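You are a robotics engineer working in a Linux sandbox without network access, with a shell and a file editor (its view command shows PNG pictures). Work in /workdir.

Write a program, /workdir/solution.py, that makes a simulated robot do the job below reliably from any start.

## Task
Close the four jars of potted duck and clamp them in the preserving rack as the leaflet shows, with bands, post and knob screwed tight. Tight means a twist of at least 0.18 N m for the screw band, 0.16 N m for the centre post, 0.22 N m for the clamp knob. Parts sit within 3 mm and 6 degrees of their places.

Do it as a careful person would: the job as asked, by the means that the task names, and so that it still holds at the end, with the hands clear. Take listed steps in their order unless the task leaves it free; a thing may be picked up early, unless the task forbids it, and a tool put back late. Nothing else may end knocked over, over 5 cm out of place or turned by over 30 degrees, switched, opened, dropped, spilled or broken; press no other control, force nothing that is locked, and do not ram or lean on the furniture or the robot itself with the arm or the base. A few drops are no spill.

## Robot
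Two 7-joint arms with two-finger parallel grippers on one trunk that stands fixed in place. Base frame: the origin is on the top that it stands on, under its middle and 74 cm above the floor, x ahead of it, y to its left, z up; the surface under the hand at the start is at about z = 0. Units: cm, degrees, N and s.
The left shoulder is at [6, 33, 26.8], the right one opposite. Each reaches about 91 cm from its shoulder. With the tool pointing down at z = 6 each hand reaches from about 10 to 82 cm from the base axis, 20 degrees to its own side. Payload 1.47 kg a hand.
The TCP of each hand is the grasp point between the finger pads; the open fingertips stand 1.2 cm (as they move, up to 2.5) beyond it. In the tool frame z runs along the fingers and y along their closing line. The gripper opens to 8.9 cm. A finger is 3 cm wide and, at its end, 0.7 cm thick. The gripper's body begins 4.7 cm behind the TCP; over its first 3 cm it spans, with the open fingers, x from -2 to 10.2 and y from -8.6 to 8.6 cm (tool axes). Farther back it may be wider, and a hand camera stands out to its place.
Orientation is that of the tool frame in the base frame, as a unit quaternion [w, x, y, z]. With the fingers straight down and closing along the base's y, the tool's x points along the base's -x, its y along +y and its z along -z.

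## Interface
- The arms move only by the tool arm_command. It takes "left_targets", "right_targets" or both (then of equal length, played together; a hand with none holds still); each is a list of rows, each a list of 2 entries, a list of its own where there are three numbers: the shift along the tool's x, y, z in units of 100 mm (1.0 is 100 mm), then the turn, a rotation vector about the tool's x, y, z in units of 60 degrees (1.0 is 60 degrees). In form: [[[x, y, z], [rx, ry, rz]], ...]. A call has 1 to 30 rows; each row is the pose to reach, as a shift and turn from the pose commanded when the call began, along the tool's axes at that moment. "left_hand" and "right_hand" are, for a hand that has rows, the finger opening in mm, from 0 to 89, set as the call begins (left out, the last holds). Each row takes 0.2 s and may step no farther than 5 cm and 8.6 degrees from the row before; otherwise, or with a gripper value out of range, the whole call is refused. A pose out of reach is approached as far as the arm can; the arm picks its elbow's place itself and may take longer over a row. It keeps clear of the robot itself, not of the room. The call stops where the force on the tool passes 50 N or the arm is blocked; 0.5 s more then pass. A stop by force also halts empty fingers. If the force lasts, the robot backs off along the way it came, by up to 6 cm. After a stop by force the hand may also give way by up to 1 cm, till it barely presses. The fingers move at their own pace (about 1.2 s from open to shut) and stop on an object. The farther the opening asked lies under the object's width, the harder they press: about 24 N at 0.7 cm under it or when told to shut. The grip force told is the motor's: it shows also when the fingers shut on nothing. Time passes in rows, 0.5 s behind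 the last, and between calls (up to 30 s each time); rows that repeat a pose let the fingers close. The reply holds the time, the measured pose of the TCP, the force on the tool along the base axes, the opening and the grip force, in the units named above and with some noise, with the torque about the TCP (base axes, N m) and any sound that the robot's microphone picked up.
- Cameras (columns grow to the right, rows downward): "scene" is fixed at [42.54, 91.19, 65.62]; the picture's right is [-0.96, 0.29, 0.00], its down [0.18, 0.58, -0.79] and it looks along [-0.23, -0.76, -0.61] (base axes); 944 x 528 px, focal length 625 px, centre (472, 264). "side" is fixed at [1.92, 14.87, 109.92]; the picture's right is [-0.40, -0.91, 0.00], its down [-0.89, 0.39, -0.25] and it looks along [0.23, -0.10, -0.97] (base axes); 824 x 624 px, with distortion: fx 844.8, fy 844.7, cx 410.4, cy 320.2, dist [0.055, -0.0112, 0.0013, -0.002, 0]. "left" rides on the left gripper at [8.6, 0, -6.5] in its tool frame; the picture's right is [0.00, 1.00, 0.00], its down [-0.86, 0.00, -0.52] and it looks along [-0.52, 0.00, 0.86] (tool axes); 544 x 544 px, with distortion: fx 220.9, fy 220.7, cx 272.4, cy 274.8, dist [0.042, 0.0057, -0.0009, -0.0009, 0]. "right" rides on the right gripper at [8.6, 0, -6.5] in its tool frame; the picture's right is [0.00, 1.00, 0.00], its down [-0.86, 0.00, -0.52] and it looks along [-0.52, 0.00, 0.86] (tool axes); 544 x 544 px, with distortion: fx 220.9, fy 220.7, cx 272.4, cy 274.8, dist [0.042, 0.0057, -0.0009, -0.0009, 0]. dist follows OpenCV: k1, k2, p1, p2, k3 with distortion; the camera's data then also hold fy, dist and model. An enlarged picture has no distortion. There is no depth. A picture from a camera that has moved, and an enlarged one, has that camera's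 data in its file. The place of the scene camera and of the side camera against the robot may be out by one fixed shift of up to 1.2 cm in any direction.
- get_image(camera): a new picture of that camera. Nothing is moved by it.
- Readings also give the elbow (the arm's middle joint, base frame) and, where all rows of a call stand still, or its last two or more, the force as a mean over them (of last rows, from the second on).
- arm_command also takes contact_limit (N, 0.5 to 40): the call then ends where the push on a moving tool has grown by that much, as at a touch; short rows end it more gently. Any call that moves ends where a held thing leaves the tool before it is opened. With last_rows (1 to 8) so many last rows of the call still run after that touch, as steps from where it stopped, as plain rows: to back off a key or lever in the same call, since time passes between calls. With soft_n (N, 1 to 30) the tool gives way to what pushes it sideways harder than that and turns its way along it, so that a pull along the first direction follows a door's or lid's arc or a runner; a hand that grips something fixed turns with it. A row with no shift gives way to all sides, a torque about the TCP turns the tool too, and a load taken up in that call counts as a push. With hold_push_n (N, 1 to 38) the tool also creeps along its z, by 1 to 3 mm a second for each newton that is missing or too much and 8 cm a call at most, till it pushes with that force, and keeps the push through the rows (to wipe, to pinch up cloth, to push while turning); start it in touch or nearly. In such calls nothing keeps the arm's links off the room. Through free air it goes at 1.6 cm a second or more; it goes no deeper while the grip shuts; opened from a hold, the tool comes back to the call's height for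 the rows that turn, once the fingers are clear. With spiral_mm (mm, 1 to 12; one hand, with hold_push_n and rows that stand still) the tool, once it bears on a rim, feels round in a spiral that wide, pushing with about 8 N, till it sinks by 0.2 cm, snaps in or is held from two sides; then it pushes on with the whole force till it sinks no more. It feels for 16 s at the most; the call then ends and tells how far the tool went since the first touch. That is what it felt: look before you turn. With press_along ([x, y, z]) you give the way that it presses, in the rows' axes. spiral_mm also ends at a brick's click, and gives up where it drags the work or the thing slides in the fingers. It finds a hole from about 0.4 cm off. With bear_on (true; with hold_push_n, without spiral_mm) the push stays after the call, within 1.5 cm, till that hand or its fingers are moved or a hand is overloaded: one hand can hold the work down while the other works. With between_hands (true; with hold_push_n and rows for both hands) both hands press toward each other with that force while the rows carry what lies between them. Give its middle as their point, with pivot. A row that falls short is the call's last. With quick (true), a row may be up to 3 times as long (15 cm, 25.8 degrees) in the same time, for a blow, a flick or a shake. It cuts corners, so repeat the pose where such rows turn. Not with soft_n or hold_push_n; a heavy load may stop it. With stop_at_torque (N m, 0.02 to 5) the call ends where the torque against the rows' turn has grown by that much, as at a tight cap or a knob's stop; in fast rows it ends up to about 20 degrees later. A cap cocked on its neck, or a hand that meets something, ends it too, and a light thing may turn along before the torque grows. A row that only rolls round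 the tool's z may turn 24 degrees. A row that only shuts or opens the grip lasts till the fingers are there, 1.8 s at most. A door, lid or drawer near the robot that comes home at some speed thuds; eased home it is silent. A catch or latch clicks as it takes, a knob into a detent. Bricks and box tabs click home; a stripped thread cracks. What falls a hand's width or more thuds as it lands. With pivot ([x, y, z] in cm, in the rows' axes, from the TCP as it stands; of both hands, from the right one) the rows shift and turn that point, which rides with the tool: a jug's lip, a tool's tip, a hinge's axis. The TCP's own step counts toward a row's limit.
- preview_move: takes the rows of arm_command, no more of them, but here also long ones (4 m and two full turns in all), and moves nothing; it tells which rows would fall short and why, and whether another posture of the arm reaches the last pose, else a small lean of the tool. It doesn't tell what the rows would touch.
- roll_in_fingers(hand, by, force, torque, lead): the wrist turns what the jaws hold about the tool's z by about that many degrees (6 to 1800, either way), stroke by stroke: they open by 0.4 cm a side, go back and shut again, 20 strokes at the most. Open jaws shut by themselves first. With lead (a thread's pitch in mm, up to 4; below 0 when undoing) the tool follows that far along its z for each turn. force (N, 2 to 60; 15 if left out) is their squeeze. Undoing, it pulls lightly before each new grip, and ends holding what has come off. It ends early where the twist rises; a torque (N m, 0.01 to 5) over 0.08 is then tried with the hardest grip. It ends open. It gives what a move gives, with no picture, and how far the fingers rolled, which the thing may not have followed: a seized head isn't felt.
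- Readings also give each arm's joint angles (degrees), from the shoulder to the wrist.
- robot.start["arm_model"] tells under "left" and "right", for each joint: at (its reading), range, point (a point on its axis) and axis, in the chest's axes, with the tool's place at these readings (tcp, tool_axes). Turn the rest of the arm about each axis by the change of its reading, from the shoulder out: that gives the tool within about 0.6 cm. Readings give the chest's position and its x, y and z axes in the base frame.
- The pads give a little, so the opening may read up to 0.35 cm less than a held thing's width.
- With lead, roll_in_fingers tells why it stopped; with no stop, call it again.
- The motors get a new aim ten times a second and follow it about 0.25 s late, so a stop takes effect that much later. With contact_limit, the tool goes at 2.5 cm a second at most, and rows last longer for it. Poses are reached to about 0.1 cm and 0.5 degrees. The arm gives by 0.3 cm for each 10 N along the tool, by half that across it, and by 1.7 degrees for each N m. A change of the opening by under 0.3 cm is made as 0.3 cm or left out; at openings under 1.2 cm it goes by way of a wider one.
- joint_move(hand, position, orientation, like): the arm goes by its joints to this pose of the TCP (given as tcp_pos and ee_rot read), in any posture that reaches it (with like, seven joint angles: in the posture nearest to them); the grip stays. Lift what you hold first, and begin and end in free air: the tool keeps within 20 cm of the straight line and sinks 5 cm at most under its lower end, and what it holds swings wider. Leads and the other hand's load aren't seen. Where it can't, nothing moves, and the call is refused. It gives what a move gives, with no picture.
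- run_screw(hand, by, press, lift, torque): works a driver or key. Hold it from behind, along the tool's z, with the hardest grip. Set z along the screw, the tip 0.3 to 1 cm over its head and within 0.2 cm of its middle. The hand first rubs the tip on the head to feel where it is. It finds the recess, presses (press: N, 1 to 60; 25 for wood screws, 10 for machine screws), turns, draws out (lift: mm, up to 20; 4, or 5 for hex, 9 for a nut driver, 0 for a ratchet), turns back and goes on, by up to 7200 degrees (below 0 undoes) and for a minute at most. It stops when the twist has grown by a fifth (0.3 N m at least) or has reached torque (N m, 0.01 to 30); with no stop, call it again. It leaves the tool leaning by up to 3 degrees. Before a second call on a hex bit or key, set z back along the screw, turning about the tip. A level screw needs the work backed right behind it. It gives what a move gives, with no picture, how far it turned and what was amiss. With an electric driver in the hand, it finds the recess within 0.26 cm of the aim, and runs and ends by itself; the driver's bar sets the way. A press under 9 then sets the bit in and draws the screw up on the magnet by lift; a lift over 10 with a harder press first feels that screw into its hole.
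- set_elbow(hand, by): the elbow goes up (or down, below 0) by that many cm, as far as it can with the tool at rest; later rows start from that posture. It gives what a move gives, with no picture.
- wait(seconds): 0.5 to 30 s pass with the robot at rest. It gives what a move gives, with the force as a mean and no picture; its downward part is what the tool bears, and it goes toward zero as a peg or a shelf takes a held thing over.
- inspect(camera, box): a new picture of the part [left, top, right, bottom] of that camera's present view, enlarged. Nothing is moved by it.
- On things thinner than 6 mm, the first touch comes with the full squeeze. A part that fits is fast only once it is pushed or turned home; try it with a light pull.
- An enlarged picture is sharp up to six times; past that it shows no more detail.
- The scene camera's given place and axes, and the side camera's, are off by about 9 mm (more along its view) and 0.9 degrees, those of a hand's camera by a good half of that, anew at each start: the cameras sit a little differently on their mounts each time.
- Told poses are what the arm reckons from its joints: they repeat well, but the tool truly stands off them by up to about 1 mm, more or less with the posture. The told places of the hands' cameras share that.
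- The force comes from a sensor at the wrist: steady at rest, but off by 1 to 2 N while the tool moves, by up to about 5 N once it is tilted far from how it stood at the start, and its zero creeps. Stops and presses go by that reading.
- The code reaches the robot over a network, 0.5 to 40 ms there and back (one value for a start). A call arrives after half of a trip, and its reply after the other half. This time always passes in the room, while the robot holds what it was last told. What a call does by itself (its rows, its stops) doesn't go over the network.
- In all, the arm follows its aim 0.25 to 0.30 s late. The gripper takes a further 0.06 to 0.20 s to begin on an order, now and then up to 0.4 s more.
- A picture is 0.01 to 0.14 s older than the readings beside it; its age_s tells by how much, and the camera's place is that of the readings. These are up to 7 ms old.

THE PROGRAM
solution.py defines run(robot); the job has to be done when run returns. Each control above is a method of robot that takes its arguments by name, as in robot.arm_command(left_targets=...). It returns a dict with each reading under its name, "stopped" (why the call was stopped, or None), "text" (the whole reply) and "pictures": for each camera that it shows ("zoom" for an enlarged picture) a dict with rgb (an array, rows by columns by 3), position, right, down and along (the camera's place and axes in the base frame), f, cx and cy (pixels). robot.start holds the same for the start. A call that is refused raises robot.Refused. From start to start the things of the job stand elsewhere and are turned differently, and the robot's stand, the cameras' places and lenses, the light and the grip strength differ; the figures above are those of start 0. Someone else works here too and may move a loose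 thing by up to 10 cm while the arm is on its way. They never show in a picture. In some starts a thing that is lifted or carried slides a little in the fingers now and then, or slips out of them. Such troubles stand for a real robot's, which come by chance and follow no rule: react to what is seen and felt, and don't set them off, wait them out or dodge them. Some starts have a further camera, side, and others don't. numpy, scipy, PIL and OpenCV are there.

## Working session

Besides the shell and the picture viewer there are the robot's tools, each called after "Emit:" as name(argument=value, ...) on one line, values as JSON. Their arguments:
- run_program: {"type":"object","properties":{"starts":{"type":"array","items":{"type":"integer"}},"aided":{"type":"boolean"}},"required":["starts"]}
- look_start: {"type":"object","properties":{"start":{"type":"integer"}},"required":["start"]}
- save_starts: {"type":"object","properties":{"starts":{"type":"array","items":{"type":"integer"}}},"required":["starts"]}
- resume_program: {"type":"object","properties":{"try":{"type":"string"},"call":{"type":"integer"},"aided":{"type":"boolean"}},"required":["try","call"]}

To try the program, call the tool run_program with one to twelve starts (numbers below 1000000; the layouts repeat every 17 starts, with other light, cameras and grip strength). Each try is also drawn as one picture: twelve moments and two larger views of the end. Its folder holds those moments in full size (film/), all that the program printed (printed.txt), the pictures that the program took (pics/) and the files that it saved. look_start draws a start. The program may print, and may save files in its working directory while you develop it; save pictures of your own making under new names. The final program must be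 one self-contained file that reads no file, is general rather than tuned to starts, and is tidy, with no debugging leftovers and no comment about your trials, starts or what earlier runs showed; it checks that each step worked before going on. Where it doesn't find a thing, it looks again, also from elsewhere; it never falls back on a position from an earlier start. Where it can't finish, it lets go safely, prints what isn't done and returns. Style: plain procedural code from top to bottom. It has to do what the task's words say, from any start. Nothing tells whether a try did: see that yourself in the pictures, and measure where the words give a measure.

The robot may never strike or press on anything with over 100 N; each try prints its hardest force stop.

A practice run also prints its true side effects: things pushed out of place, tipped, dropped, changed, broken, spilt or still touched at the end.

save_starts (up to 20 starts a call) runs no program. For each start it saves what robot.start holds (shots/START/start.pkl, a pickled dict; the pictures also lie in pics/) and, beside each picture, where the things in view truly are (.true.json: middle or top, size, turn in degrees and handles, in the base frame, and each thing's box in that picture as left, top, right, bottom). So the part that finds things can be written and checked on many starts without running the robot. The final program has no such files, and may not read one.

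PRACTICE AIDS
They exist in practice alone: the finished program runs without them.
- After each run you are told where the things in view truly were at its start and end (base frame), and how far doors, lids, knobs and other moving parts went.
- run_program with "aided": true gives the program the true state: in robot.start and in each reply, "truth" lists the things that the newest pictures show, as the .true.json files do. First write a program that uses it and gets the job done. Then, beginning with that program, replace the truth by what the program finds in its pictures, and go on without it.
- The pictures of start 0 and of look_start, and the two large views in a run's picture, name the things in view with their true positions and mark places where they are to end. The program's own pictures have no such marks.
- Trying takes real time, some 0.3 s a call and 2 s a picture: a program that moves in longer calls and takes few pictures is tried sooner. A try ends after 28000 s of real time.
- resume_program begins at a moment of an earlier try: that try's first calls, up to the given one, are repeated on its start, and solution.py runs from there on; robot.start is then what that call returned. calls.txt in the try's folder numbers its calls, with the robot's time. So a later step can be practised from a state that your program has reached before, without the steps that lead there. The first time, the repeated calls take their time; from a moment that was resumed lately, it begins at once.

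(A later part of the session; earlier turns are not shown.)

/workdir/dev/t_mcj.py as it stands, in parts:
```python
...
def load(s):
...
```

Emit:
run_program(starts=[197,198,199,200,201,202,203,204,205,206,207,208])

```text
start 197: the program ran to its end; ended at 1744 s after 814 calls; force stops 0; side effects: none; picture: runs/057_start197/film.png
truly, at the start (base frame, cm): preserving rack middle [35.4, 12.8, 1.0], turned 82.0 degrees; potted duck jar middle [25.3, 39.8, 4.5], turned 163.0 degrees; glass lid middle [26.2, -6.0, 1.6], turned -90.0 degrees; potted duck jar middle [24.8, 30.6, 4.5], turned -111.0 degrees; glass lid middle [15.2, -9.8, 0.7], turned 62.0 degrees; potted duck jar middle [38.4, 41.3, 4.5], turned -69.0 degrees; glass lid middle [18.2, -18.2, 0.7], turned 41.0 degrees; potted duck jar middle [46.4, 33.3, 4.1], turned 16.0 degrees; glass lid middle [17.0, -28.7, 0.7], turned -179.0 degrees; hold-down cross middle [43.8, -11.0, 1.8], turned -90.0 degrees; screw band middle [33.2, -6.0, 2.0], turned 90.0 degrees; screw band middle [42.8, -23.9, 2.0], turned -159.0 degrees; screw band middle [34.1, -23.5, 2.0], turned -61.0 degrees; screw band middle [36.3, -32.7, 2.0], turned -154.0 degrees; centre post middle [39.3, 48.3, 6.4], turned 91.0 degrees; clamp knob middle [52.2, -27.9, 1.1], turned 76.0 degrees
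truly, at the end (base frame, cm): preserving rack middle [35.5, 12.9, 1.0], turned 82.0 degrees; potted duck jar middle [39.2, 8.0, 4.2], turned -51.0 degrees; glass lid middle [40.5, 16.5, 7.9], turned -7.0 degrees; potted duck jar middle [30.7, 9.3, 4.2], turned 48.0 degrees; glass lid middle [32.0, 17.8, 7.9], turned 57.0 degrees; potted duck jar middle [40.5, 16.5, 4.2], turned -60.0 degrees; glass lid middle [30.6, 9.2, 7.9], turned 155.0 degrees; potted duck jar middle [32.0, 17.8, 4.2], turned 26.0 degrees; glass lid middle [39.1, 7.9, 7.9], turned 118.0 degrees; hold-down cross middle [35.6, 12.9, 9.7], turned -98.0 degrees; screw band middle [39.2, 8.0, 7.7], turned 67.0 degrees; screw band middle [30.7, 9.3, 7.7], turned 131.0 degrees; screw band middle [32.0, 17.8, 7.7], turned -115.0 degrees; screw band middle [40.5, 16.5, 7.7], turned -136.0 degrees; centre post middle [35.5, 12.9, 6.2], turned -157.0 degrees; clamp knob middle [35.5, 12.9, 11.6], turned -30.0 degrees

start 198: the program ran to its end; ended at 1751 s after 825 calls; force stops 0; side effects: none; picture: runs/057_start198/film.png
truly, at the start (base frame, cm): preserving rack middle [33.4, 10.7, 1.0], turned -96.0 degrees; potted duck jar middle [24.0, 47.8, 4.5], turned 78.0 degrees; glass lid middle [26.1, -8.5, 1.6], turned 174.0 degrees; potted duck jar middle [46.8, 38.5, 4.1], turned -179.0 degrees; glass lid middle [17.1, -19.5, 0.7], turned 30.0 degrees; potted duck jar middle [32.6, 50.5, 4.5], turned 150.0 degrees; glass lid middle [24.9, -28.7, 1.6], turned 180.0 degrees; potted duck jar middle [21.1, 35.5, 4.2], turned -170.0 degrees; glass lid middle [11.7, -6.7, 0.7], turned 96.0 degrees; hold-down cross middle [51.3, -25.4, 1.8], turned 167.0 degrees; screw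 band middle [33.2, -6.0, 2.0], turned 90.0 degrees; screw band middle [33.2, -13.8, 2.0], turned 90.0 degrees; screw band middle [33.2, -21.6, 2.0], turned 90.0 degrees; screw band middle [37.6, -32.5, 2.0], turned 149.0 degrees; centre post middle [40.6, 47.0, 6.4], turned 85.0 degrees; clamp knob middle [39.1, -25.0, 2.0], turned 0.0 degrees
truly, at the end (base frame, cm): preserving rack middle [33.4, 10.7, 1.0], turned -96.0 degrees; potted duck jar middle [28.5, 6.9, 4.2], turned 167.0 degrees; glass lid middle [38.2, 14.5, 7.9], turned 125.0 degrees; potted duck jar middle [29.6, 15.5, 4.2], turned -170.0 degrees; glass lid middle [28.6, 6.9, 7.9], turned 59.0 degrees; potted duck jar middle [38.1, 14.5, 4.2], turned 117.0 degrees; glass lid middle [29.6, 15.5, 7.9], turned 28.0 degrees; potted duck jar middle [37.1, 5.9, 4.2], turned 51.0 degrees; glass lid middle [37.1, 6.0, 7.9], turned 20.0 degrees; hold-down cross middle [33.4, 10.7, 9.7], turned 174.0 degrees; screw band middle [37.1, 5.9, 7.7], turned -153.0 degrees; screw band middle [29.6, 15.5, 7.7], turned 84.0 degrees; screw band middle [28.5, 6.9, 7.7], turned -70.0 degrees; screw band middle [38.1, 14.5, 7.7], turned 81.0 degrees; centre post middle [33.4, 10.7, 6.2], turned 55.0 degrees; clamp knob middle [33.4, 10.7, 11.6], turned 97.0 degrees

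start 199: the program ran to its end; ended at 1955 s after 955 calls; force stops 0; side effects: none; picture: runs/057_start199/film.png
truly, at the start (base frame, cm): preserving rack middle [31.0, 36.0, 1.0], turned -89.0 degrees; potted duck jar middle [38.9, 66.3, 4.5], turned -150.0 degrees; glass lid middle [21.2, 19.0, 1.6], turned -90.0 degrees; potted duck jar middle [25.3, 74.7, 4.5], turned -65.0 degrees; glass lid middle [20.1, 4.9, 1.6], turned 37.0 degrees; potted duck jar middle [41.9, 75.1, 4.1], turned -42.0 degrees; glass lid middle [1.1, 18.1, 0.7], turned 156.0 degrees; potted duck jar middle [22.2, 52.7, 4.5], turned 160.0 degrees; glass lid middle [10.8, 3.6, 0.7], turned 2.0 degrees; hold-down cross middle [38.8, 14.0, 1.8], turned -90.0 degrees; screw band middle [28.2, 19.0, 2.0], turned 90.0 degrees; screw band middle [28.2, 11.2, 2.0], turned 90.0 degrees; screw band middle [28.2, 3.4, 2.0], turned 90.0 degrees; screw band middle [29.7, -4.3, 2.0], turned 35.0 degrees; centre post middle [34.8, 73.0, 6.4], turned 90.0 degrees; clamp knob middle [46.8, -7.6, 1.1], turned -14.0 degrees
truly, at the end (base frame, cm): preserving rack middle [31.0, 36.0, 1.0], turned -89.0 degrees; potted duck jar middle [26.7, 40.4, 4.2], turned -116.0 degrees; glass lid middle [35.3, 40.3, 7.9], turned -136.0 degrees; potted duck jar middle [35.3, 40.4, 4.2], turned -79.0 degrees; glass lid middle [35.4, 31.8, 7.9], turned 153.0 degrees; potted duck jar middle [35.4, 31.8, 4.2], turned 40.0 degrees; glass lid middle [26.8, 31.7, 7.9], turned -141.0 degrees; potted duck jar middle [26.8, 31.7, 4.2], turned -17.0 degrees; glass lid middle [26.7, 40.3, 7.9], turned -109.0 degrees; hold-down cross middle [31.0, 36.1, 9.7], turned 90.0 degrees; screw band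 middle [35.4, 31.8, 7.7], turned -63.0 degrees; screw band middle [26.8, 31.7, 7.7], turned -139.0 degrees; screw band middle [26.7, 40.4, 7.7], turned -43.0 degrees; screw band middle [35.3, 40.4, 7.7], turned -30.0 degrees; centre post middle [31.0, 36.0, 6.2], turned -133.0 degrees; clamp knob middle [31.0, 36.0, 11.6], turned -84.0 degrees

start 200: the program ran to its end; ended at 1705 s after 814 calls; force stops 0; side effects: none; picture: runs/057_start200/film.png
truly, at the start (base frame, cm): preserving rack middle [34.2, 13.5, 1.0], turned -96.0 degrees; potted duck jar middle [21.0, 42.7, 4.1], turned -40.0 degrees; glass lid middle [23.3, -13.2, 1.6], turned -6.0 degrees; potted duck jar middle [24.5, 31.6, 4.5], turned -141.0 degrees; glass lid middle [2.8, -9.8, 0.7], turned 72.0 degrees; potted duck jar middle [35.9, 37.8, 4.5], turned 77.0 degrees; glass lid middle [12.9, -23.9, 0.7], turned 13.0 degrees; potted duck jar middle [34.1, 52.9, 4.2], turned -81.0 degrees; glass lid middle [26.2, -29.4, 1.6], turned -90.0 degrees; hold-down cross middle [43.8, -11.0, 1.8], turned -90.0 degrees; screw band middle [33.2, -6.0, 2.0], turned 90.0 degrees; screw band middle [47.6, -22.6, 2.0], turned -118.0 degrees; screw band middle [36.1, -24.4, 2.0], turned 106.0 degrees; screw band middle [33.3, -33.8, 1.8], turned 160.0 degrees; centre post middle [39.8, 48.0, 6.4], turned 90.0 degrees; clamp knob middle [44.7, -29.6, 2.0], turned -16.0 degrees
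truly, at the end (base frame, cm): preserving rack middle [34.2, 13.4, 1.0], turned -96.0 degrees; potted duck jar middle [38.1, 8.8, 4.2], turned 154.0 degrees; glass lid middle [39.0, 17.3, 7.9], turned 96.0 degrees; potted duck jar middle [29.5, 9.7, 4.2], turned 12.0 degrees; glass lid middle [29.6, 9.8, 7.9], turned -124.0 degrees; potted duck jar middle [39.0, 17.3, 4.2], turned 29.0 degrees; glass lid middle [38.1, 8.7, 7.9], turned -92.0 degrees; potted duck jar middle [30.4, 18.3, 4.2], turned -158.0 degrees; glass lid middle [30.4, 18.2, 7.9], turned 134.0 degrees; hold-down cross middle [34.3, 13.4, 9.7], turned 83.0 degrees; screw band middle [30.4, 18.2, 7.7], turned 114.0 degrees; screw band middle [39.0, 17.3, 7.7], turned -35.0 degrees; screw band middle [29.5, 9.7, 7.7], turned 162.0 degrees; screw band middle [38.1, 8.8, 7.7], turned -179.0 degrees; centre post middle [34.2, 13.4, 6.2], turned 177.0 degrees; clamp knob middle [34.2, 13.4, 11.6], turned 179.0 degrees

start 201: the program ran to its end; ended at 1783 s after 840 calls; force stops 0; side effects: none; picture: runs/057_start201/film.png
truly, at the start (base frame, cm): preserving rack middle [35.4, 22.8, 1.0], turned 12.0 degrees; potted duck jar middle [30.1, 42.8, 4.5], turned -172.0 degrees; glass lid middle [22.2, 1.5, 1.3], turned -4.0 degrees; potted duck jar middle [21.4, 43.3, 4.2], turned -173.0 degrees; glass lid middle [16.8, -8.6, 0.7], turned 166.0 degrees; potted duck jar middle [43.1, 48.5, 4.5], turned -166.0 degrees; glass lid middle [25.8, -5.3, 1.6], turned 17.0 degrees; potted duck jar middle [34.0, 61.2, 4.5], turned -166.0 degrees; glass lid middle [13.0, -18.0, 0.7], turned -75.0 degrees; hold-down cross middle [43.8, -1.0, 1.8], turned -90.0 degrees; screw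 band middle [33.2, 4.0, 2.0], turned 90.0 degrees; screw band middle [50.2, -17.3, 2.0], turned -51.0 degrees; screw band middle [33.2, -11.6, 2.0], turned 90.0 degrees; screw band middle [33.2, -19.4, 2.0], turned 90.0 degrees; centre post middle [39.8, 58.0, 6.4], turned 90.0 degrees; clamp knob middle [42.1, -17.4, 2.0], turned 140.0 degrees
truly, at the end (base frame, cm): preserving rack middle [35.4, 22.8, 1.0], turned 12.0 degrees; potted duck jar middle [32.0, 17.7, 4.2], turned -24.0 degrees; glass lid middle [32.0, 17.7, 7.9], turned -6.0 degrees; potted duck jar middle [40.4, 19.6, 4.2], turned 21.0 degrees; glass lid middle [30.4, 26.2, 7.9], turned 150.0 degrees; potted duck jar middle [30.3, 26.2, 4.2], turned -68.0 degrees; glass lid middle [38.8, 27.8, 7.9], turned -30.0 degrees; potted duck jar middle [38.8, 27.9, 4.2], turned -123.0 degrees; glass lid middle [40.5, 19.6, 7.9], turned 73.0 degrees; hold-down cross middle [35.4, 22.9, 9.7], turned 101.0 degrees; screw band middle [40.4, 19.6, 7.7], turned 114.0 degrees; screw band middle [38.8, 27.9, 7.7], turned -163.0 degrees; screw band middle [32.0, 17.7, 7.7], turned 62.0 degrees; screw band middle [30.3, 26.2, 7.7], turned 53.0 degrees; centre post middle [35.4, 22.8, 6.2], turned 134.0 degrees; clamp knob middle [35.4, 22.8, 11.6], turned 103.0 degrees

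start 202: the program ran to its end; ended at 1758 s after 828 calls; force stops 0; side effects: none; picture: runs/057_start202/film.png
truly, at the start (base frame, cm): preserving rack middle [34.2, 20.9, 1.0], turned -98.0 degrees; potted duck jar middle [28.3, 54.2, 4.5], turned -132.0 degrees; glass lid middle [18.6, 5.5, 0.7], turned -89.0 degrees; potted duck jar middle [21.1, 44.9, 4.1], turned -175.0 degrees; glass lid middle [25.9, -1.7, 1.6], turned 53.0 degrees; potted duck jar middle [46.3, 49.4, 4.2], turned 14.0 degrees; glass lid middle [8.3, -5.4, 0.7], turned 156.0 degrees; potted duck jar middle [44.4, 41.4, 4.5], turned 88.0 degrees; glass lid middle [15.9, -21.7, 0.7], turned 153.0 degrees; hold-down cross middle [44.0, -2.0, 1.8], turned -89.0 degrees; screw band middle [33.3, 2.9, 2.0], turned 91.0 degrees; screw band middle [33.5, -4.9, 2.0], turned 91.0 degrees; screw band middle [47.4, -23.6, 2.0], turned -20.0 degrees; screw band middle [33.7, -20.5, 2.0], turned 91.0 degrees; centre post middle [39.8, 58.0, 6.4], turned 90.0 degrees; clamp knob middle [40.9, -12.5, 2.0], turned -55.0 degrees
truly, at the end (base frame, cm): preserving rack middle [34.1, 20.9, 1.0], turned -98.0 degrees; potted duck jar middle [38.9, 24.6, 4.2], turned -91.0 degrees; glass lid middle [30.5, 25.9, 7.9], turned 37.0 degrees; potted duck jar middle [37.8, 16.0, 4.2], turned 13.0 degrees; glass lid middle [38.9, 24.6, 7.9], turned -41.0 degrees; potted duck jar middle [30.5, 25.9, 4.2], turned 110.0 degrees; glass lid middle [37.8, 16.0, 7.9], turned 61.0 degrees; potted duck jar middle [29.3, 17.3, 4.2], turned 144.0 degrees; glass lid middle [29.3, 17.3, 7.9], turned 29.0 degrees; hold-down cross middle [34.2, 20.9, 9.7], turned 172.0 degrees; screw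 band middle [29.3, 17.3, 7.7], turned 157.0 degrees; screw band middle [37.8, 16.0, 7.7], turned 21.0 degrees; screw band middle [38.9, 24.6, 7.7], turned -104.0 degrees; screw band middle [30.5, 25.9, 7.7], turned 63.0 degrees; centre post middle [34.1, 20.9, 6.2], turned -19.0 degrees; clamp knob middle [34.1, 20.9, 11.6], turned -136.0 degrees

start 203: the program ran to its end; ended at 1771 s after 819 calls; force stops 0; side effects: none; picture: runs/057_start203/film.png
truly, at the start (base frame, cm): preserving rack middle [34.7, 20.7, 1.0], turned -91.0 degrees; potted duck jar middle [21.2, 55.4, 4.2], turned -132.0 degrees; glass lid middle [11.6, 4.9, 0.7], turned 125.0 degrees; potted duck jar middle [26.3, 40.7, 4.5], turned 2.0 degrees; glass lid middle [20.9, -11.9, 0.8], turned 123.0 degrees; potted duck jar middle [42.0, 49.3, 4.5], turned 125.0 degrees; glass lid middle [26.2, 3.1, 1.6], turned 38.0 degrees; potted duck jar middle [33.1, 41.6, 4.5], turned 176.0 degrees; glass lid middle [9.0, -19.6, 0.7], turned 2.0 degrees; hold-down cross middle [43.8, -1.0, 1.8], turned -90.0 degrees; screw band middle [44.3, -24.0, 1.7], turned -20.0 degrees; screw band middle [33.2, -3.8, 2.0], turned 90.0 degrees; screw band middle [33.2, -11.6, 2.0], turned 90.0 degrees; screw band middle [27.3, -23.4, 1.9], turned 48.0 degrees; centre post middle [39.8, 58.0, 6.4], turned 90.0 degrees; clamp knob middle [43.3, -12.0, 2.0], turned 132.0 degrees
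truly, at the end (base frame, cm): preserving rack middle [34.8, 20.7, 1.0], turned -91.0 degrees; potted duck jar middle [30.6, 25.2, 4.2], turned 31.0 degrees; glass lid middle [30.4, 16.6, 7.9], turned -53.0 degrees; potted duck jar middle [39.0, 16.3, 4.2], turned -127.0 degrees; glass lid middle [30.6, 25.1, 7.9], turned 29.0 degrees; potted duck jar middle [39.2, 25.0, 4.2], turned -87.0 degrees; glass lid middle [39.2, 25.0, 7.9], turned 96.0 degrees; potted duck jar middle [30.5, 16.5, 4.2], turned -31.0 degrees; hold-down cross middle [34.8, 20.7, 9.7], turned 179.0 degrees; screw band middle [30.5, 16.6, 7.7], turned 97.0 degrees; screw band middle [30.6, 25.2, 7.7], turned -124.0 degrees; screw band middle [39.2, 25.0, 7.7], turned 100.0 degrees; screw band middle [39.0, 16.3, 7.7], turned -54.0 degrees; centre post middle [34.8, 20.7, 6.2], turned -175.0 degrees; clamp knob middle [34.8, 20.7, 11.6], turned -61.0 degrees; green napkin middle [33.9, -98.9, 1.5], its own corners [[36.9, -93.8, 0.1], [43.3, -100.0, 0.1], [34.3, -111.4, 0.1], [23.1, -91.9, 0.1]], 35% lying open

start 204: the program ran to its end; ended at 1820 s after 837 calls; force stops 0; side effects: none; picture: runs/057_start204/film.png
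truly, at the start (base frame, cm): preserving rack middle [31.8, 17.0, 1.0], turned -80.0 degrees; potted duck jar middle [19.6, 44.8, 4.5], turned -24.0 degrees; glass lid middle [15.9, -2.9, 0.8], turned -113.0 degrees; potted duck jar middle [23.8, 35.9, 4.5], turned 32.0 degrees; glass lid middle [1.3, -19.5, 0.7], turned 138.0 degrees; potted duck jar middle [35.7, 37.2, 4.5], turned 81.0 degrees; glass lid middle [21.2, -16.6, 1.6], turned -90.0 degrees; potted duck jar middle [20.3, 53.6, 4.5], turned 46.0 degrees; glass lid middle [13.0, -14.0, 0.7], turned 157.0 degrees; hold-down cross middle [38.8, -6.0, 1.8], turned -90.0 degrees; screw band middle [28.2, -1.0, 2.0], turned 90.0 degrees; screw band middle [28.2, -8.8, 2.0], turned 90.0 degrees; screw band middle [28.9, -21.0, 2.0], turned -159.0 degrees; screw band middle [40.0, -29.0, 1.7], turned -127.0 degrees; centre post middle [35.4, 53.7, 6.4], turned 84.0 degrees; clamp knob middle [27.4, -29.3, 1.1], turned -120.0 degrees
truly, at the end (base frame, cm): preserving rack middle [31.7, 17.0, 1.0], turned -80.0 degrees; potted duck jar middle [28.3, 12.1, 4.2], turned 77.0 degrees; glass lid middle [26.6, 20.5, 7.9], turned 151.0 degrees; potted duck jar middle [36.6, 13.5, 4.2], turned -91.0 degrees; glass lid middle [36.7, 13.4, 7.9], turned -75.0 degrees; potted duck jar middle [35.2, 22.1, 4.2], turned -174.0 degrees; glass lid middle [35.2, 22.1, 7.9], turned 13.0 degrees; potted duck jar middle [26.6, 20.5, 4.2], turned -136.0 degrees; glass lid middle [28.3, 12.1, 7.9], turned -58.0 degrees; hold-down cross middle [31.8, 17.0, 9.7], turned -171.0 degrees; screw band middle [28.3, 12.1, 7.7], turned 140.0 degrees; screw band middle [26.6, 20.5, 7.7], turned -127.0 degrees; screw band middle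 [35.2, 22.1, 7.7], turned -147.0 degrees; screw band middle [36.6, 13.5, 7.7], turned -89.0 degrees; centre post middle [31.7, 17.0, 6.2], turned -54.0 degrees; clamp knob middle [31.7, 17.0, 11.6], turned 7.0 degrees

start 205: the program ran to its end; ended at 1701 s after 794 calls; force stops 0; side effects: none; picture: runs/057_start205/film.png
truly, at the start (base frame, cm): preserving rack middle [35.6, 20.1, 1.0], turned -85.0 degrees; potted duck jar middle [30.6, 62.7, 4.1], turned 48.0 degrees; glass lid middle [17.2, -4.4, 0.7], turned -97.0 degrees; potted duck jar middle [23.4, 53.3, 4.5], turned -132.0 degrees; glass lid middle [31.6, -17.4, 1.6], turned -113.0 degrees; potted duck jar middle [22.2, 39.2, 4.5], turned -40.0 degrees; glass lid middle [14.0, 2.8, 0.7], turned -146.0 degrees; potted duck jar middle [30.7, 50.5, 4.5], turned 176.0 degrees; glass lid middle [6.6, -18.8, 0.7], turned 147.0 degrees; hold-down cross middle [44.3, -1.3, 1.8], turned -90.0 degrees; screw band middle [39.8, -24.0, 1.8], turned -152.0 degrees; screw band middle [33.7, -4.1, 2.0], turned 90.0 degrees; screw band middle [40.0, -13.8, 2.0], turned -93.0 degrees; screw band middle [50.3, -24.1, 1.6], turned 163.0 degrees; centre post middle [40.4, 55.7, 6.4], turned 82.0 degrees; clamp knob middle [48.0, -14.5, 2.0], turned 117.0 degrees
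truly, at the end (base frame, cm): preserving rack middle [35.7, 20.2, 1.0], turned -86.0 degrees; potted duck jar middle [31.2, 24.2, 4.2], turned -23.0 degrees; glass lid middle [31.1, 24.2, 7.9], turned -169.0 degrees; potted duck jar middle [31.8, 15.6, 4.2], turned 55.0 degrees; glass lid middle [39.7, 25.0, 7.9], turned 28.0 degrees; potted duck jar middle [40.3, 16.3, 4.2], turned -155.0 degrees; glass lid middle [31.8, 15.6, 7.9], turned -170.0 degrees; potted duck jar middle [39.7, 24.9, 4.2], turned -164.0 degrees; glass lid middle [40.3, 16.3, 7.9], turned -27.0 degrees; hold-down cross middle [35.7, 20.2, 9.7], turned 4.0 degrees; screw band middle [40.3, 16.3, 7.7], turned -150.0 degrees; screw band middle [31.2, 24.2, 7.7], turned 44.0 degrees; screw band middle [39.7, 24.9, 7.7], turned 88.0 degrees; screw band middle [31.8, 15.6, 7.7], turned 90.0 degrees; centre post middle [35.7, 20.2, 6.2], turned -46.0 degrees; clamp knob middle [35.7, 20.2, 11.6], turned 55.0 degrees

start 206: the program ran to its end; ended at 1724 s after 821 calls; force stops 0; side effects: none; picture: runs/057_start206/film.png
truly, at the start (base frame, cm): preserving rack middle [34.3, 7.8, 1.0], turned -87.0 degrees; potted duck jar middle [23.0, 42.7, 4.5], turned -66.0 degrees; glass lid middle [13.5, -15.7, 0.7], turned -152.0 degrees; potted duck jar middle [37.1, 23.6, 4.5], turned -157.0 degrees; glass lid middle [26.2, -18.8, 1.6], turned -90.0 degrees; potted duck jar middle [41.1, 36.6, 4.5], turned -40.0 degrees; glass lid middle [31.4, -33.7, 1.6], turned 26.0 degrees; potted duck jar middle [20.6, 34.4, 4.2], turned -153.0 degrees; glass lid middle [17.3, -23.6, 0.7], turned 2.0 degrees; hold-down cross middle [43.8, -16.0, 1.8], turned -90.0 degrees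; screw band middle [32.0, -8.7, 2.0], turned -71.0 degrees; screw band middle [33.2, -18.8, 2.0], turned 90.0 degrees; screw band middle [42.3, -28.8, 2.0], turned 37.0 degrees; screw band middle [40.9, -37.4, 2.0], turned -71.0 degrees; centre post middle [38.5, 44.0, 6.4], turned 93.0 degrees; clamp knob middle [49.8, -34.5, 2.0], turned -101.0 degrees
truly, at the end (base frame, cm): preserving rack middle [34.3, 7.8, 1.0], turned -87.0 degrees; potted duck jar middle [30.3, 3.3, 4.2], turned 49.0 degrees; glass lid middle [30.4, 3.3, 7.9], turned 153.0 degrees; potted duck jar middle [38.5, 12.4, 4.2], turned -168.0 degrees; glass lid middle [38.5, 12.4, 7.9], turned 50.0 degrees; potted duck jar middle [29.9, 11.8, 4.2], turned -108.0 degrees; glass lid middle [29.9, 11.8, 7.9], turned -178.0 degrees; potted duck jar middle [38.9, 3.7, 4.2], turned 77.0 degrees; glass lid middle [38.9, 3.7, 7.9], turned -173.0 degrees; hold-down cross middle [34.3, 7.8, 9.7], turned -178.0 degrees; screw band middle [29.9, 11.8, 7.7], turned 8.0 degrees; screw band middle [30.3, 3.3, 7.7], turned 121.0 degrees; screw band middle [38.5, 12.4, 7.7], turned -125.0 degrees; screw band middle [38.9, 3.7, 7.7], turned -70.0 degrees; centre post middle [34.3, 7.8, 6.2], turned -123.0 degrees; clamp knob middle [34.3, 7.8, 11.6], turned 135.0 degrees

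start 207: the program ran to its end; ended at 1719 s after 790 calls; force stops 0; side effects: none; picture: runs/057_start207/film.png
truly, at the start (base frame, cm): preserving rack middle [39.5, 10.3, 1.0], turned -90.0 degrees; potted duck jar middle [23.8, 40.3, 4.5], turned -37.0 degrees; glass lid middle [26.2, -6.0, 1.6], turned -90.0 degrees; potted duck jar middle [34.3, 36.3, 4.5], turned -134.0 degrees; glass lid middle [15.6, -4.7, 0.7], turned 48.0 degrees; potted duck jar middle [45.6, 36.2, 4.1], turned 70.0 degrees; glass lid middle [23.2, -21.9, 1.6], turned 93.0 degrees; potted duck jar middle [41.7, 26.9, 4.5], turned -32.0 degrees; glass lid middle [8.9, -14.1, 0.7], turned -125.0 degrees; hold-down cross middle [43.8, -11.0, 1.8], turned -90.0 degrees; screw band middle [33.2, -6.0, 2.0], turned 90.0 degrees; screw band middle [30.6, -32.2, 2.0], turned 55.0 degrees; screw band middle [33.2, -21.6, 2.0], turned 90.0 degrees; screw band middle [40.9, -30.7, 2.0], turned 34.0 degrees; centre post middle [37.5, 46.8, 6.4], turned 97.0 degrees; clamp knob middle [52.0, -30.1, 1.1], turned 62.0 degrees
truly, at the end (base frame, cm): preserving rack middle [39.5, 10.4, 1.0], turned -91.0 degrees; potted duck jar middle [43.8, 6.0, 4.2], turned -170.0 degrees; glass lid middle [43.9, 14.5, 7.9], turned 17.0 degrees; potted duck jar middle [35.2, 6.2, 4.2], turned 92.0 degrees; glass lid middle [35.3, 14.8, 7.9], turned 6.0 degrees; potted duck jar middle [44.0, 14.6, 4.2], turned -154.0 degrees; glass lid middle [35.2, 6.2, 7.9], turned 110.0 degrees; potted duck jar middle [35.3, 14.8, 4.2], turned -104.0 degrees; glass lid middle [43.7, 5.9, 7.9], turned 56.0 degrees; hold-down cross middle [39.5, 10.3, 9.7], turned -91.0 degrees; screw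 band middle [35.2, 6.2, 7.7], turned 102.0 degrees; screw band middle [43.8, 6.0, 7.7], turned -85.0 degrees; screw band middle [35.3, 14.8, 7.7], turned -91.0 degrees; screw band middle [44.0, 14.6, 7.7], turned 2.0 degrees; centre post middle [39.5, 10.4, 6.2], turned 51.0 degrees; clamp knob middle [39.5, 10.4, 11.6], turned -158.0 degrees

start 208: the program ran to its end; ended at 1707 s after 817 calls; force stops 0; side effects: none; picture: runs/057_start208/film.png
truly, at the start (base frame, cm): preserving rack middle [35.2, 15.9, 1.0], turned -97.0 degrees; potted duck jar middle [32.0, 43.9, 4.5], turned -101.0 degrees; glass lid middle [26.2, -1.0, 1.6], turned -90.0 degrees; potted duck jar middle [32.8, 58.4, 4.1], turned -108.0 degrees; glass lid middle [24.1, -11.6, 1.6], turned -137.0 degrees; potted duck jar middle [29.7, 34.9, 4.5], turned 2.0 degrees; glass lid middle [18.7, -0.7, 0.7], turned 10.0 degrees; potted duck jar middle [41.4, 32.0, 4.5], turned -128.0 degrees; glass lid middle [14.9, -21.4, 0.7], turned -144.0 degrees; hold-down cross middle [43.8, -6.0, 1.8], turned -90.0 degrees; screw band middle [48.8, -24.2, 2.0], turned 58.0 degrees; screw band middle [33.2, -8.8, 2.0], turned 90.0 degrees; screw band middle [33.2, -16.6, 2.0], turned 90.0 degrees; screw band middle [31.3, -28.8, 1.8], turned -154.0 degrees; centre post middle [39.8, 53.0, 6.4], turned 90.0 degrees; clamp knob middle [43.9, -16.5, 2.0], turned 153.0 degrees
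truly, at the end (base frame, cm): preserving rack middle [35.2, 15.9, 1.0], turned -97.0 degrees; potted duck jar middle [30.5, 12.2, 4.2], turned 2.0 degrees; glass lid middle [40.1, 19.5, 7.9], turned 71.0 degrees; potted duck jar middle [40.1, 19.6, 4.2], turned 145.0 degrees; glass lid middle [31.6, 20.6, 7.9], turned 146.0 degrees; potted duck jar middle [39.0, 11.1, 4.2], turned -124.0 degrees; glass lid middle [30.5, 12.1, 7.9], turned -126.0 degrees; potted duck jar middle [31.6, 20.7, 4.2], turned 155.0 degrees; glass lid middle [39.0, 11.0, 7.9], turned 31.0 degrees; hold-down cross middle [35.3, 15.9, 9.7], turned -98.0 degrees; screw band middle [40.1, 19.6, 7.7], turned -10.0 degrees; screw band middle [30.5, 12.2, 7.7], turned 98.0 degrees; screw band middle [31.6, 20.7, 7.7], turned 144.0 degrees; screw band middle [39.0, 11.1, 7.7], turned -103.0 degrees; centre post middle [35.2, 15.9, 6.2], turned -17.0 degrees; clamp knob middle [35.2, 15.9, 11.6], turned 13.0 degrees
```

```bash
cd /workdir; for d in runs/057_*; do echo "$d: $(cat $d/printed.txt | tr '\n' ' ')"; done
```

```text
runs/057_start197: 
runs/057_start198: 
runs/057_start199: 
runs/057_start200: 
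runs/057_start201: 
runs/057_start202: 
runs/057_start203: 
runs/057_start204: 
runs/057_start205: 
runs/057_start206: 
runs/057_start207: 
runs/057_start208: 
```

```bash
cd /workdir; cmp solution.py dev/main_057.py && cmp solution.py runs/057_start203/solution.py && echo "same file"
cat > dev/t057.py <<'EOF'
import json, glob, re, cv2, numpy as np
def pictures(run):
    files=sorted(glob.glob(run+'/pics/*_zoom.png'),key=lambda f:int(re.findall(r'(\d+)_zoom',f)[0]))
    calls=[int(l.split()[0]) for l in open(run+'/calls.txt') if 'inspect' in l]
    assert len(files)==len(calls)
    return dict(zip(calls,files))
def tile(f,label,w=300):
    im=cv2.resize(cv2.imread(f),(w,w),interpolation=cv2.INTER_AREA); im=(255*(im/255.)**0.8).astype(np.uint8)
    cv2.putText(im,label,(4,18),0,0.55,(255,255,0),2); return im
def sheet(ims,name,cols):
    while len(ims)%cols: ims.append(np.zeros_like(ims[0]))
    cv2.imwrite(name,np.vstack([np.hstack(ims[k:k+cols]) for k in range(0,len(ims),cols)]))
if __name__=='__main__':
    for run in sorted(glob.glob('runs/057_*')):
        rows=[l.split() for l in open(run+'/calls.txt') if l.strip() and l.split()[0].isdigit()]
        wides=[]; k=0
        while k<len(rows)-5:
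            six=rows[k:k+6]
            if all(r[3]=='inspect' for r in six) and float(six[-1][1])-float(six[0][1])<0.6:
                wides.append((int(rows[k][0]),round(float(rows[k][1])),rows[k-1][3][:3])); k+=6
            else: k+=1
        print(run[-3:],'searches begin at',[(c,t) for c,t,p in wides if p=='arm' and t>100])
    run='runs/057_start203'; pic=pictures(run); P=np.array([39.0,16.3,8.5]); hits=[]
    for c,f in pic.items():
        j=json.load(open(f[:-3]+'json')); q=np.array([j['right'],j['down'],j['along']])@(P-j['position'])
        if q[2]>1:
            u,v=q[:2]/q[2]*j['f']+(j['cx'],j['cy'])
            if 150<u<400 and 130<v<420 and c>330: hits.append(c)
    print(hits)
    pick=[hits[i] for i in np.linspace(0,len(hits)-1,10).astype(int)]
    sheet([tile(pic[c],str(c)) for c in pick],'v/l203.png',5)
EOF
python dev/t057.py
```

```text
same file
197 searches begin at []
198 searches begin at [(222, 448)]
199 searches begin at [(293, 599), (398, 819), (459, 925)]
200 searches begin at [(371, 775)]
201 searches begin at [(388, 805)]
202 searches begin at []
203 searches begin at []
204 searches begin at [(224, 481)]
205 searches begin at []
206 searches begin at []
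207 searches begin at []
208 searches begin at []
[375, 377, 383, 569, 571, 577, 582, 584, 607, 703, 709, 711, 720, 742, 745]
```

View /workdir/v/l203.png

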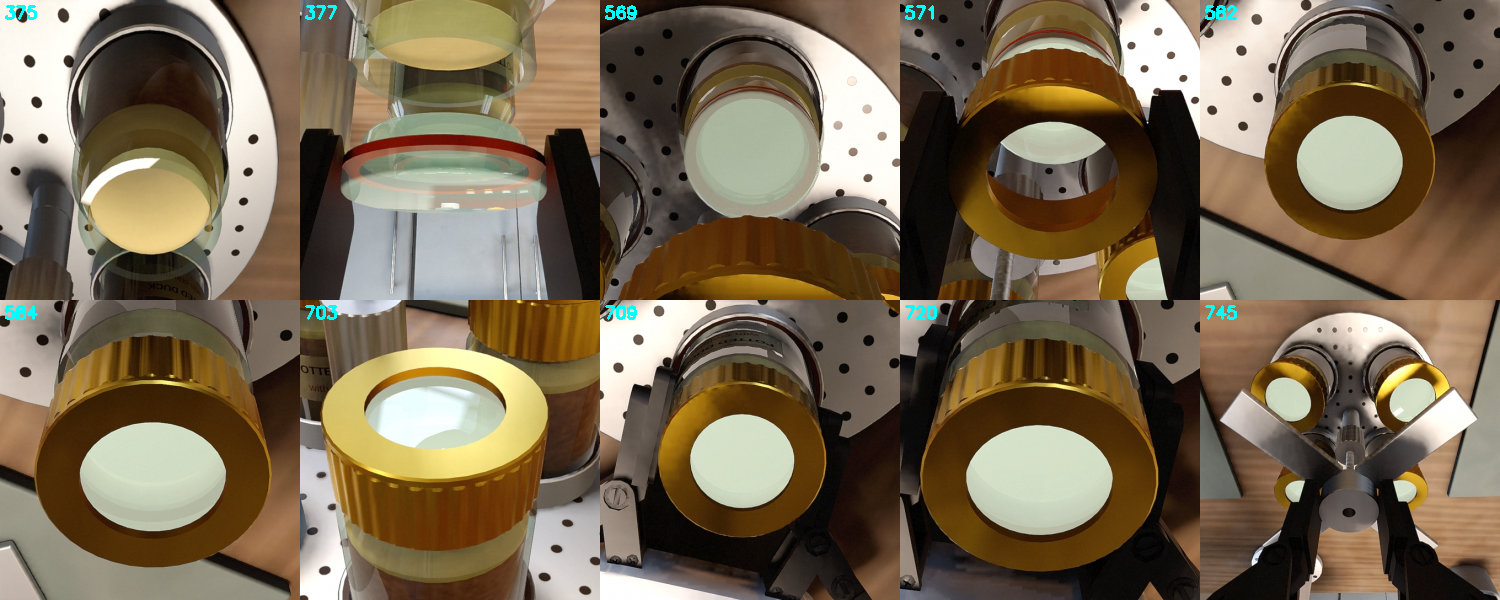

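```bash
cd /workdir; cat > dev/t057b.py <<'EOF'
import sys; sys.path.insert(0,'dev')
from t057 import *
ims=[]
for s,c0 in [(198,222),(199,293),(199,398),(199,459),(200,371),(201,388),(204,224)]:
    run='runs/057_start%d'%s; pic=pictures(run); cs=sorted(pic)
    rows={int(l.split()[0]):l.split() for l in open(run+'/calls.txt') if l.strip() and l.split()[0].isdigit()}
    print(s,' '.join('%d:%s@%s'%(c,rows[c][3][:3],rows[c][1]) for c in range(c0-14,c0+1)))
    before=[c for c in cs if c<c0][-3:]; after=[c for c in cs if c>=c0+6][:3]
    ims+=[tile(pic[c],'%d/%d'%(s,c),230) for c in before+after]
sheet(ims,'v/s057.png',6)
EOF
python dev/t057b.py
```

```text
198 208:joi@423.3 209:arm@424.5 210:joi@428.6 211:arm@429.9 212:ins@429.9 213:arm@435.1 214:ins@435.1 215:arm@436.7 216:arm@441.3 217:arm@443.0 218:arm@444.5 219:arm@446.0 220:arm@446.8 221:arm@447.9 222:ins@447.9
199 279:joi@578.0 280:arm@578.7 281:ins@578.7 282:arm@586.0 283:ins@586.0 284:arm@587.3 285:arm@589.5 286:arm@591.3 287:arm@592.6 288:arm@594.1 289:ins@594.1 290:joi@595.6 291:joi@598.0 292:arm@599.1 293:ins@599.1
199 384:ins@793.7 385:joi@798.5 386:arm@799.6 387:joi@801.2 388:arm@802.4 389:ins@802.5 390:arm@810.3 391:ins@810.3 392:arm@811.4 393:arm@813.5 394:arm@815.3 395:arm@816.7 396:arm@818.4 397:arm@819.3 398:ins@819.3
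199 445:arm@890.3 446:arm@891.5 447:arm@893.8 448:arm@901.0 449:arm@905.5 450:arm@906.6 451:arm@907.7 452:arm@914.5 453:joi@917.3 454:joi@920.5 455:joi@922.8 456:arm@924.0 457:ins@924.0 458:arm@925.4 459:ins@925.4
200 357:joi@751.3 358:arm@752.4 359:joi@755.8 360:arm@757.0 361:ins@757.0 362:arm@764.8 363:ins@764.8 364:arm@766.2 365:arm@768.3 366:arm@770.2 367:arm@771.7 368:arm@772.9 369:arm@773.9 370:arm@775.0 371:ins@775.0
201 374:arm@774.8 375:arm@778.1 376:arm@779.3 377:arm@780.4 378:ins@780.4 379:joi@787.3 380:arm@788.6 381:joi@793.0 382:arm@794.1 383:ins@794.2 384:arm@801.1 385:ins@801.1 386:arm@803.5 387:arm@804.7 388:ins@804.7
204 210:arm@451.9 211:arm@456.8 212:arm@457.9 213:arm@459.6 214:ins@459.7 215:joi@467.0 216:arm@468.1 217:joi@472.0 218:arm@472.9 219:ins@472.9 220:arm@478.0 221:ins@478.0 222:arm@480.0 223:arm@480.9 224:ins@480.9
```

View /workdir/v/s057.png

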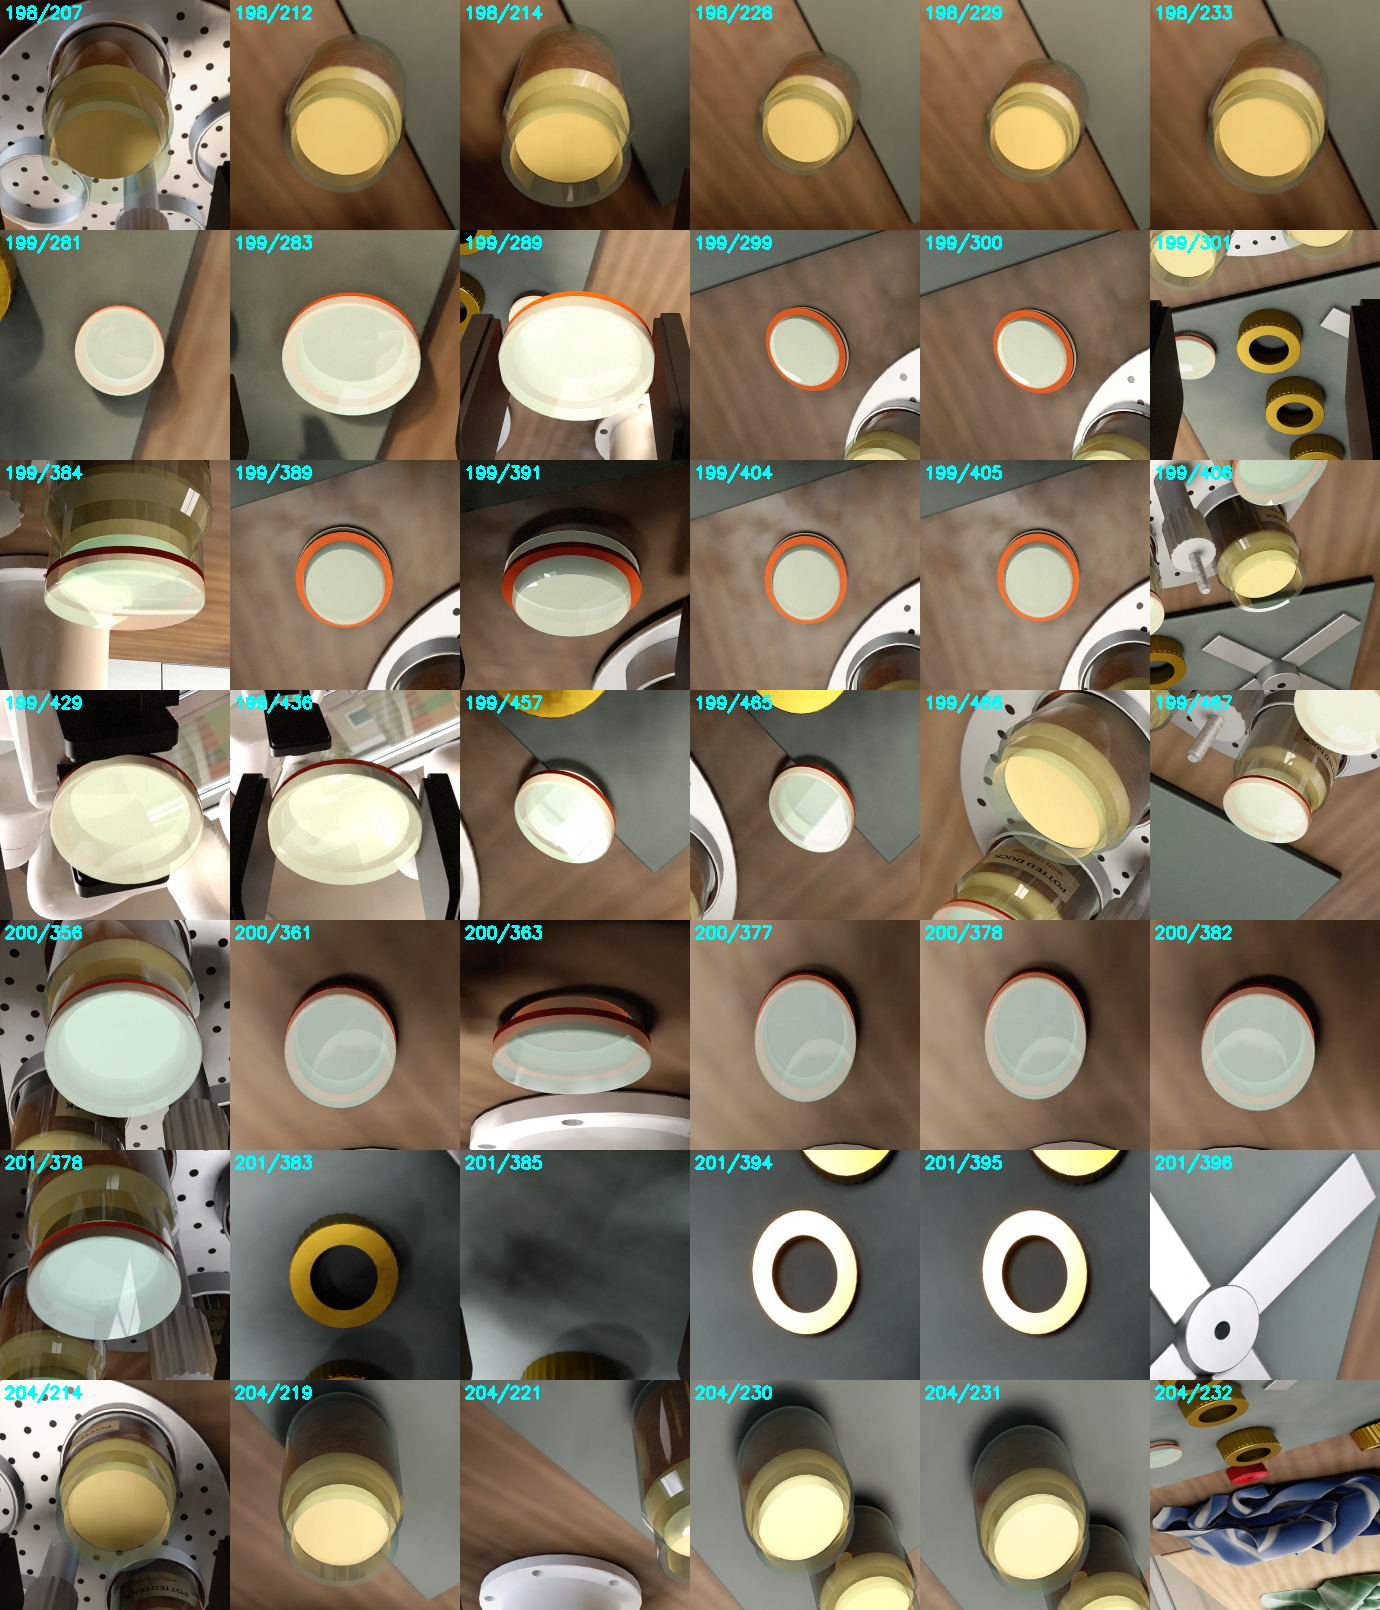

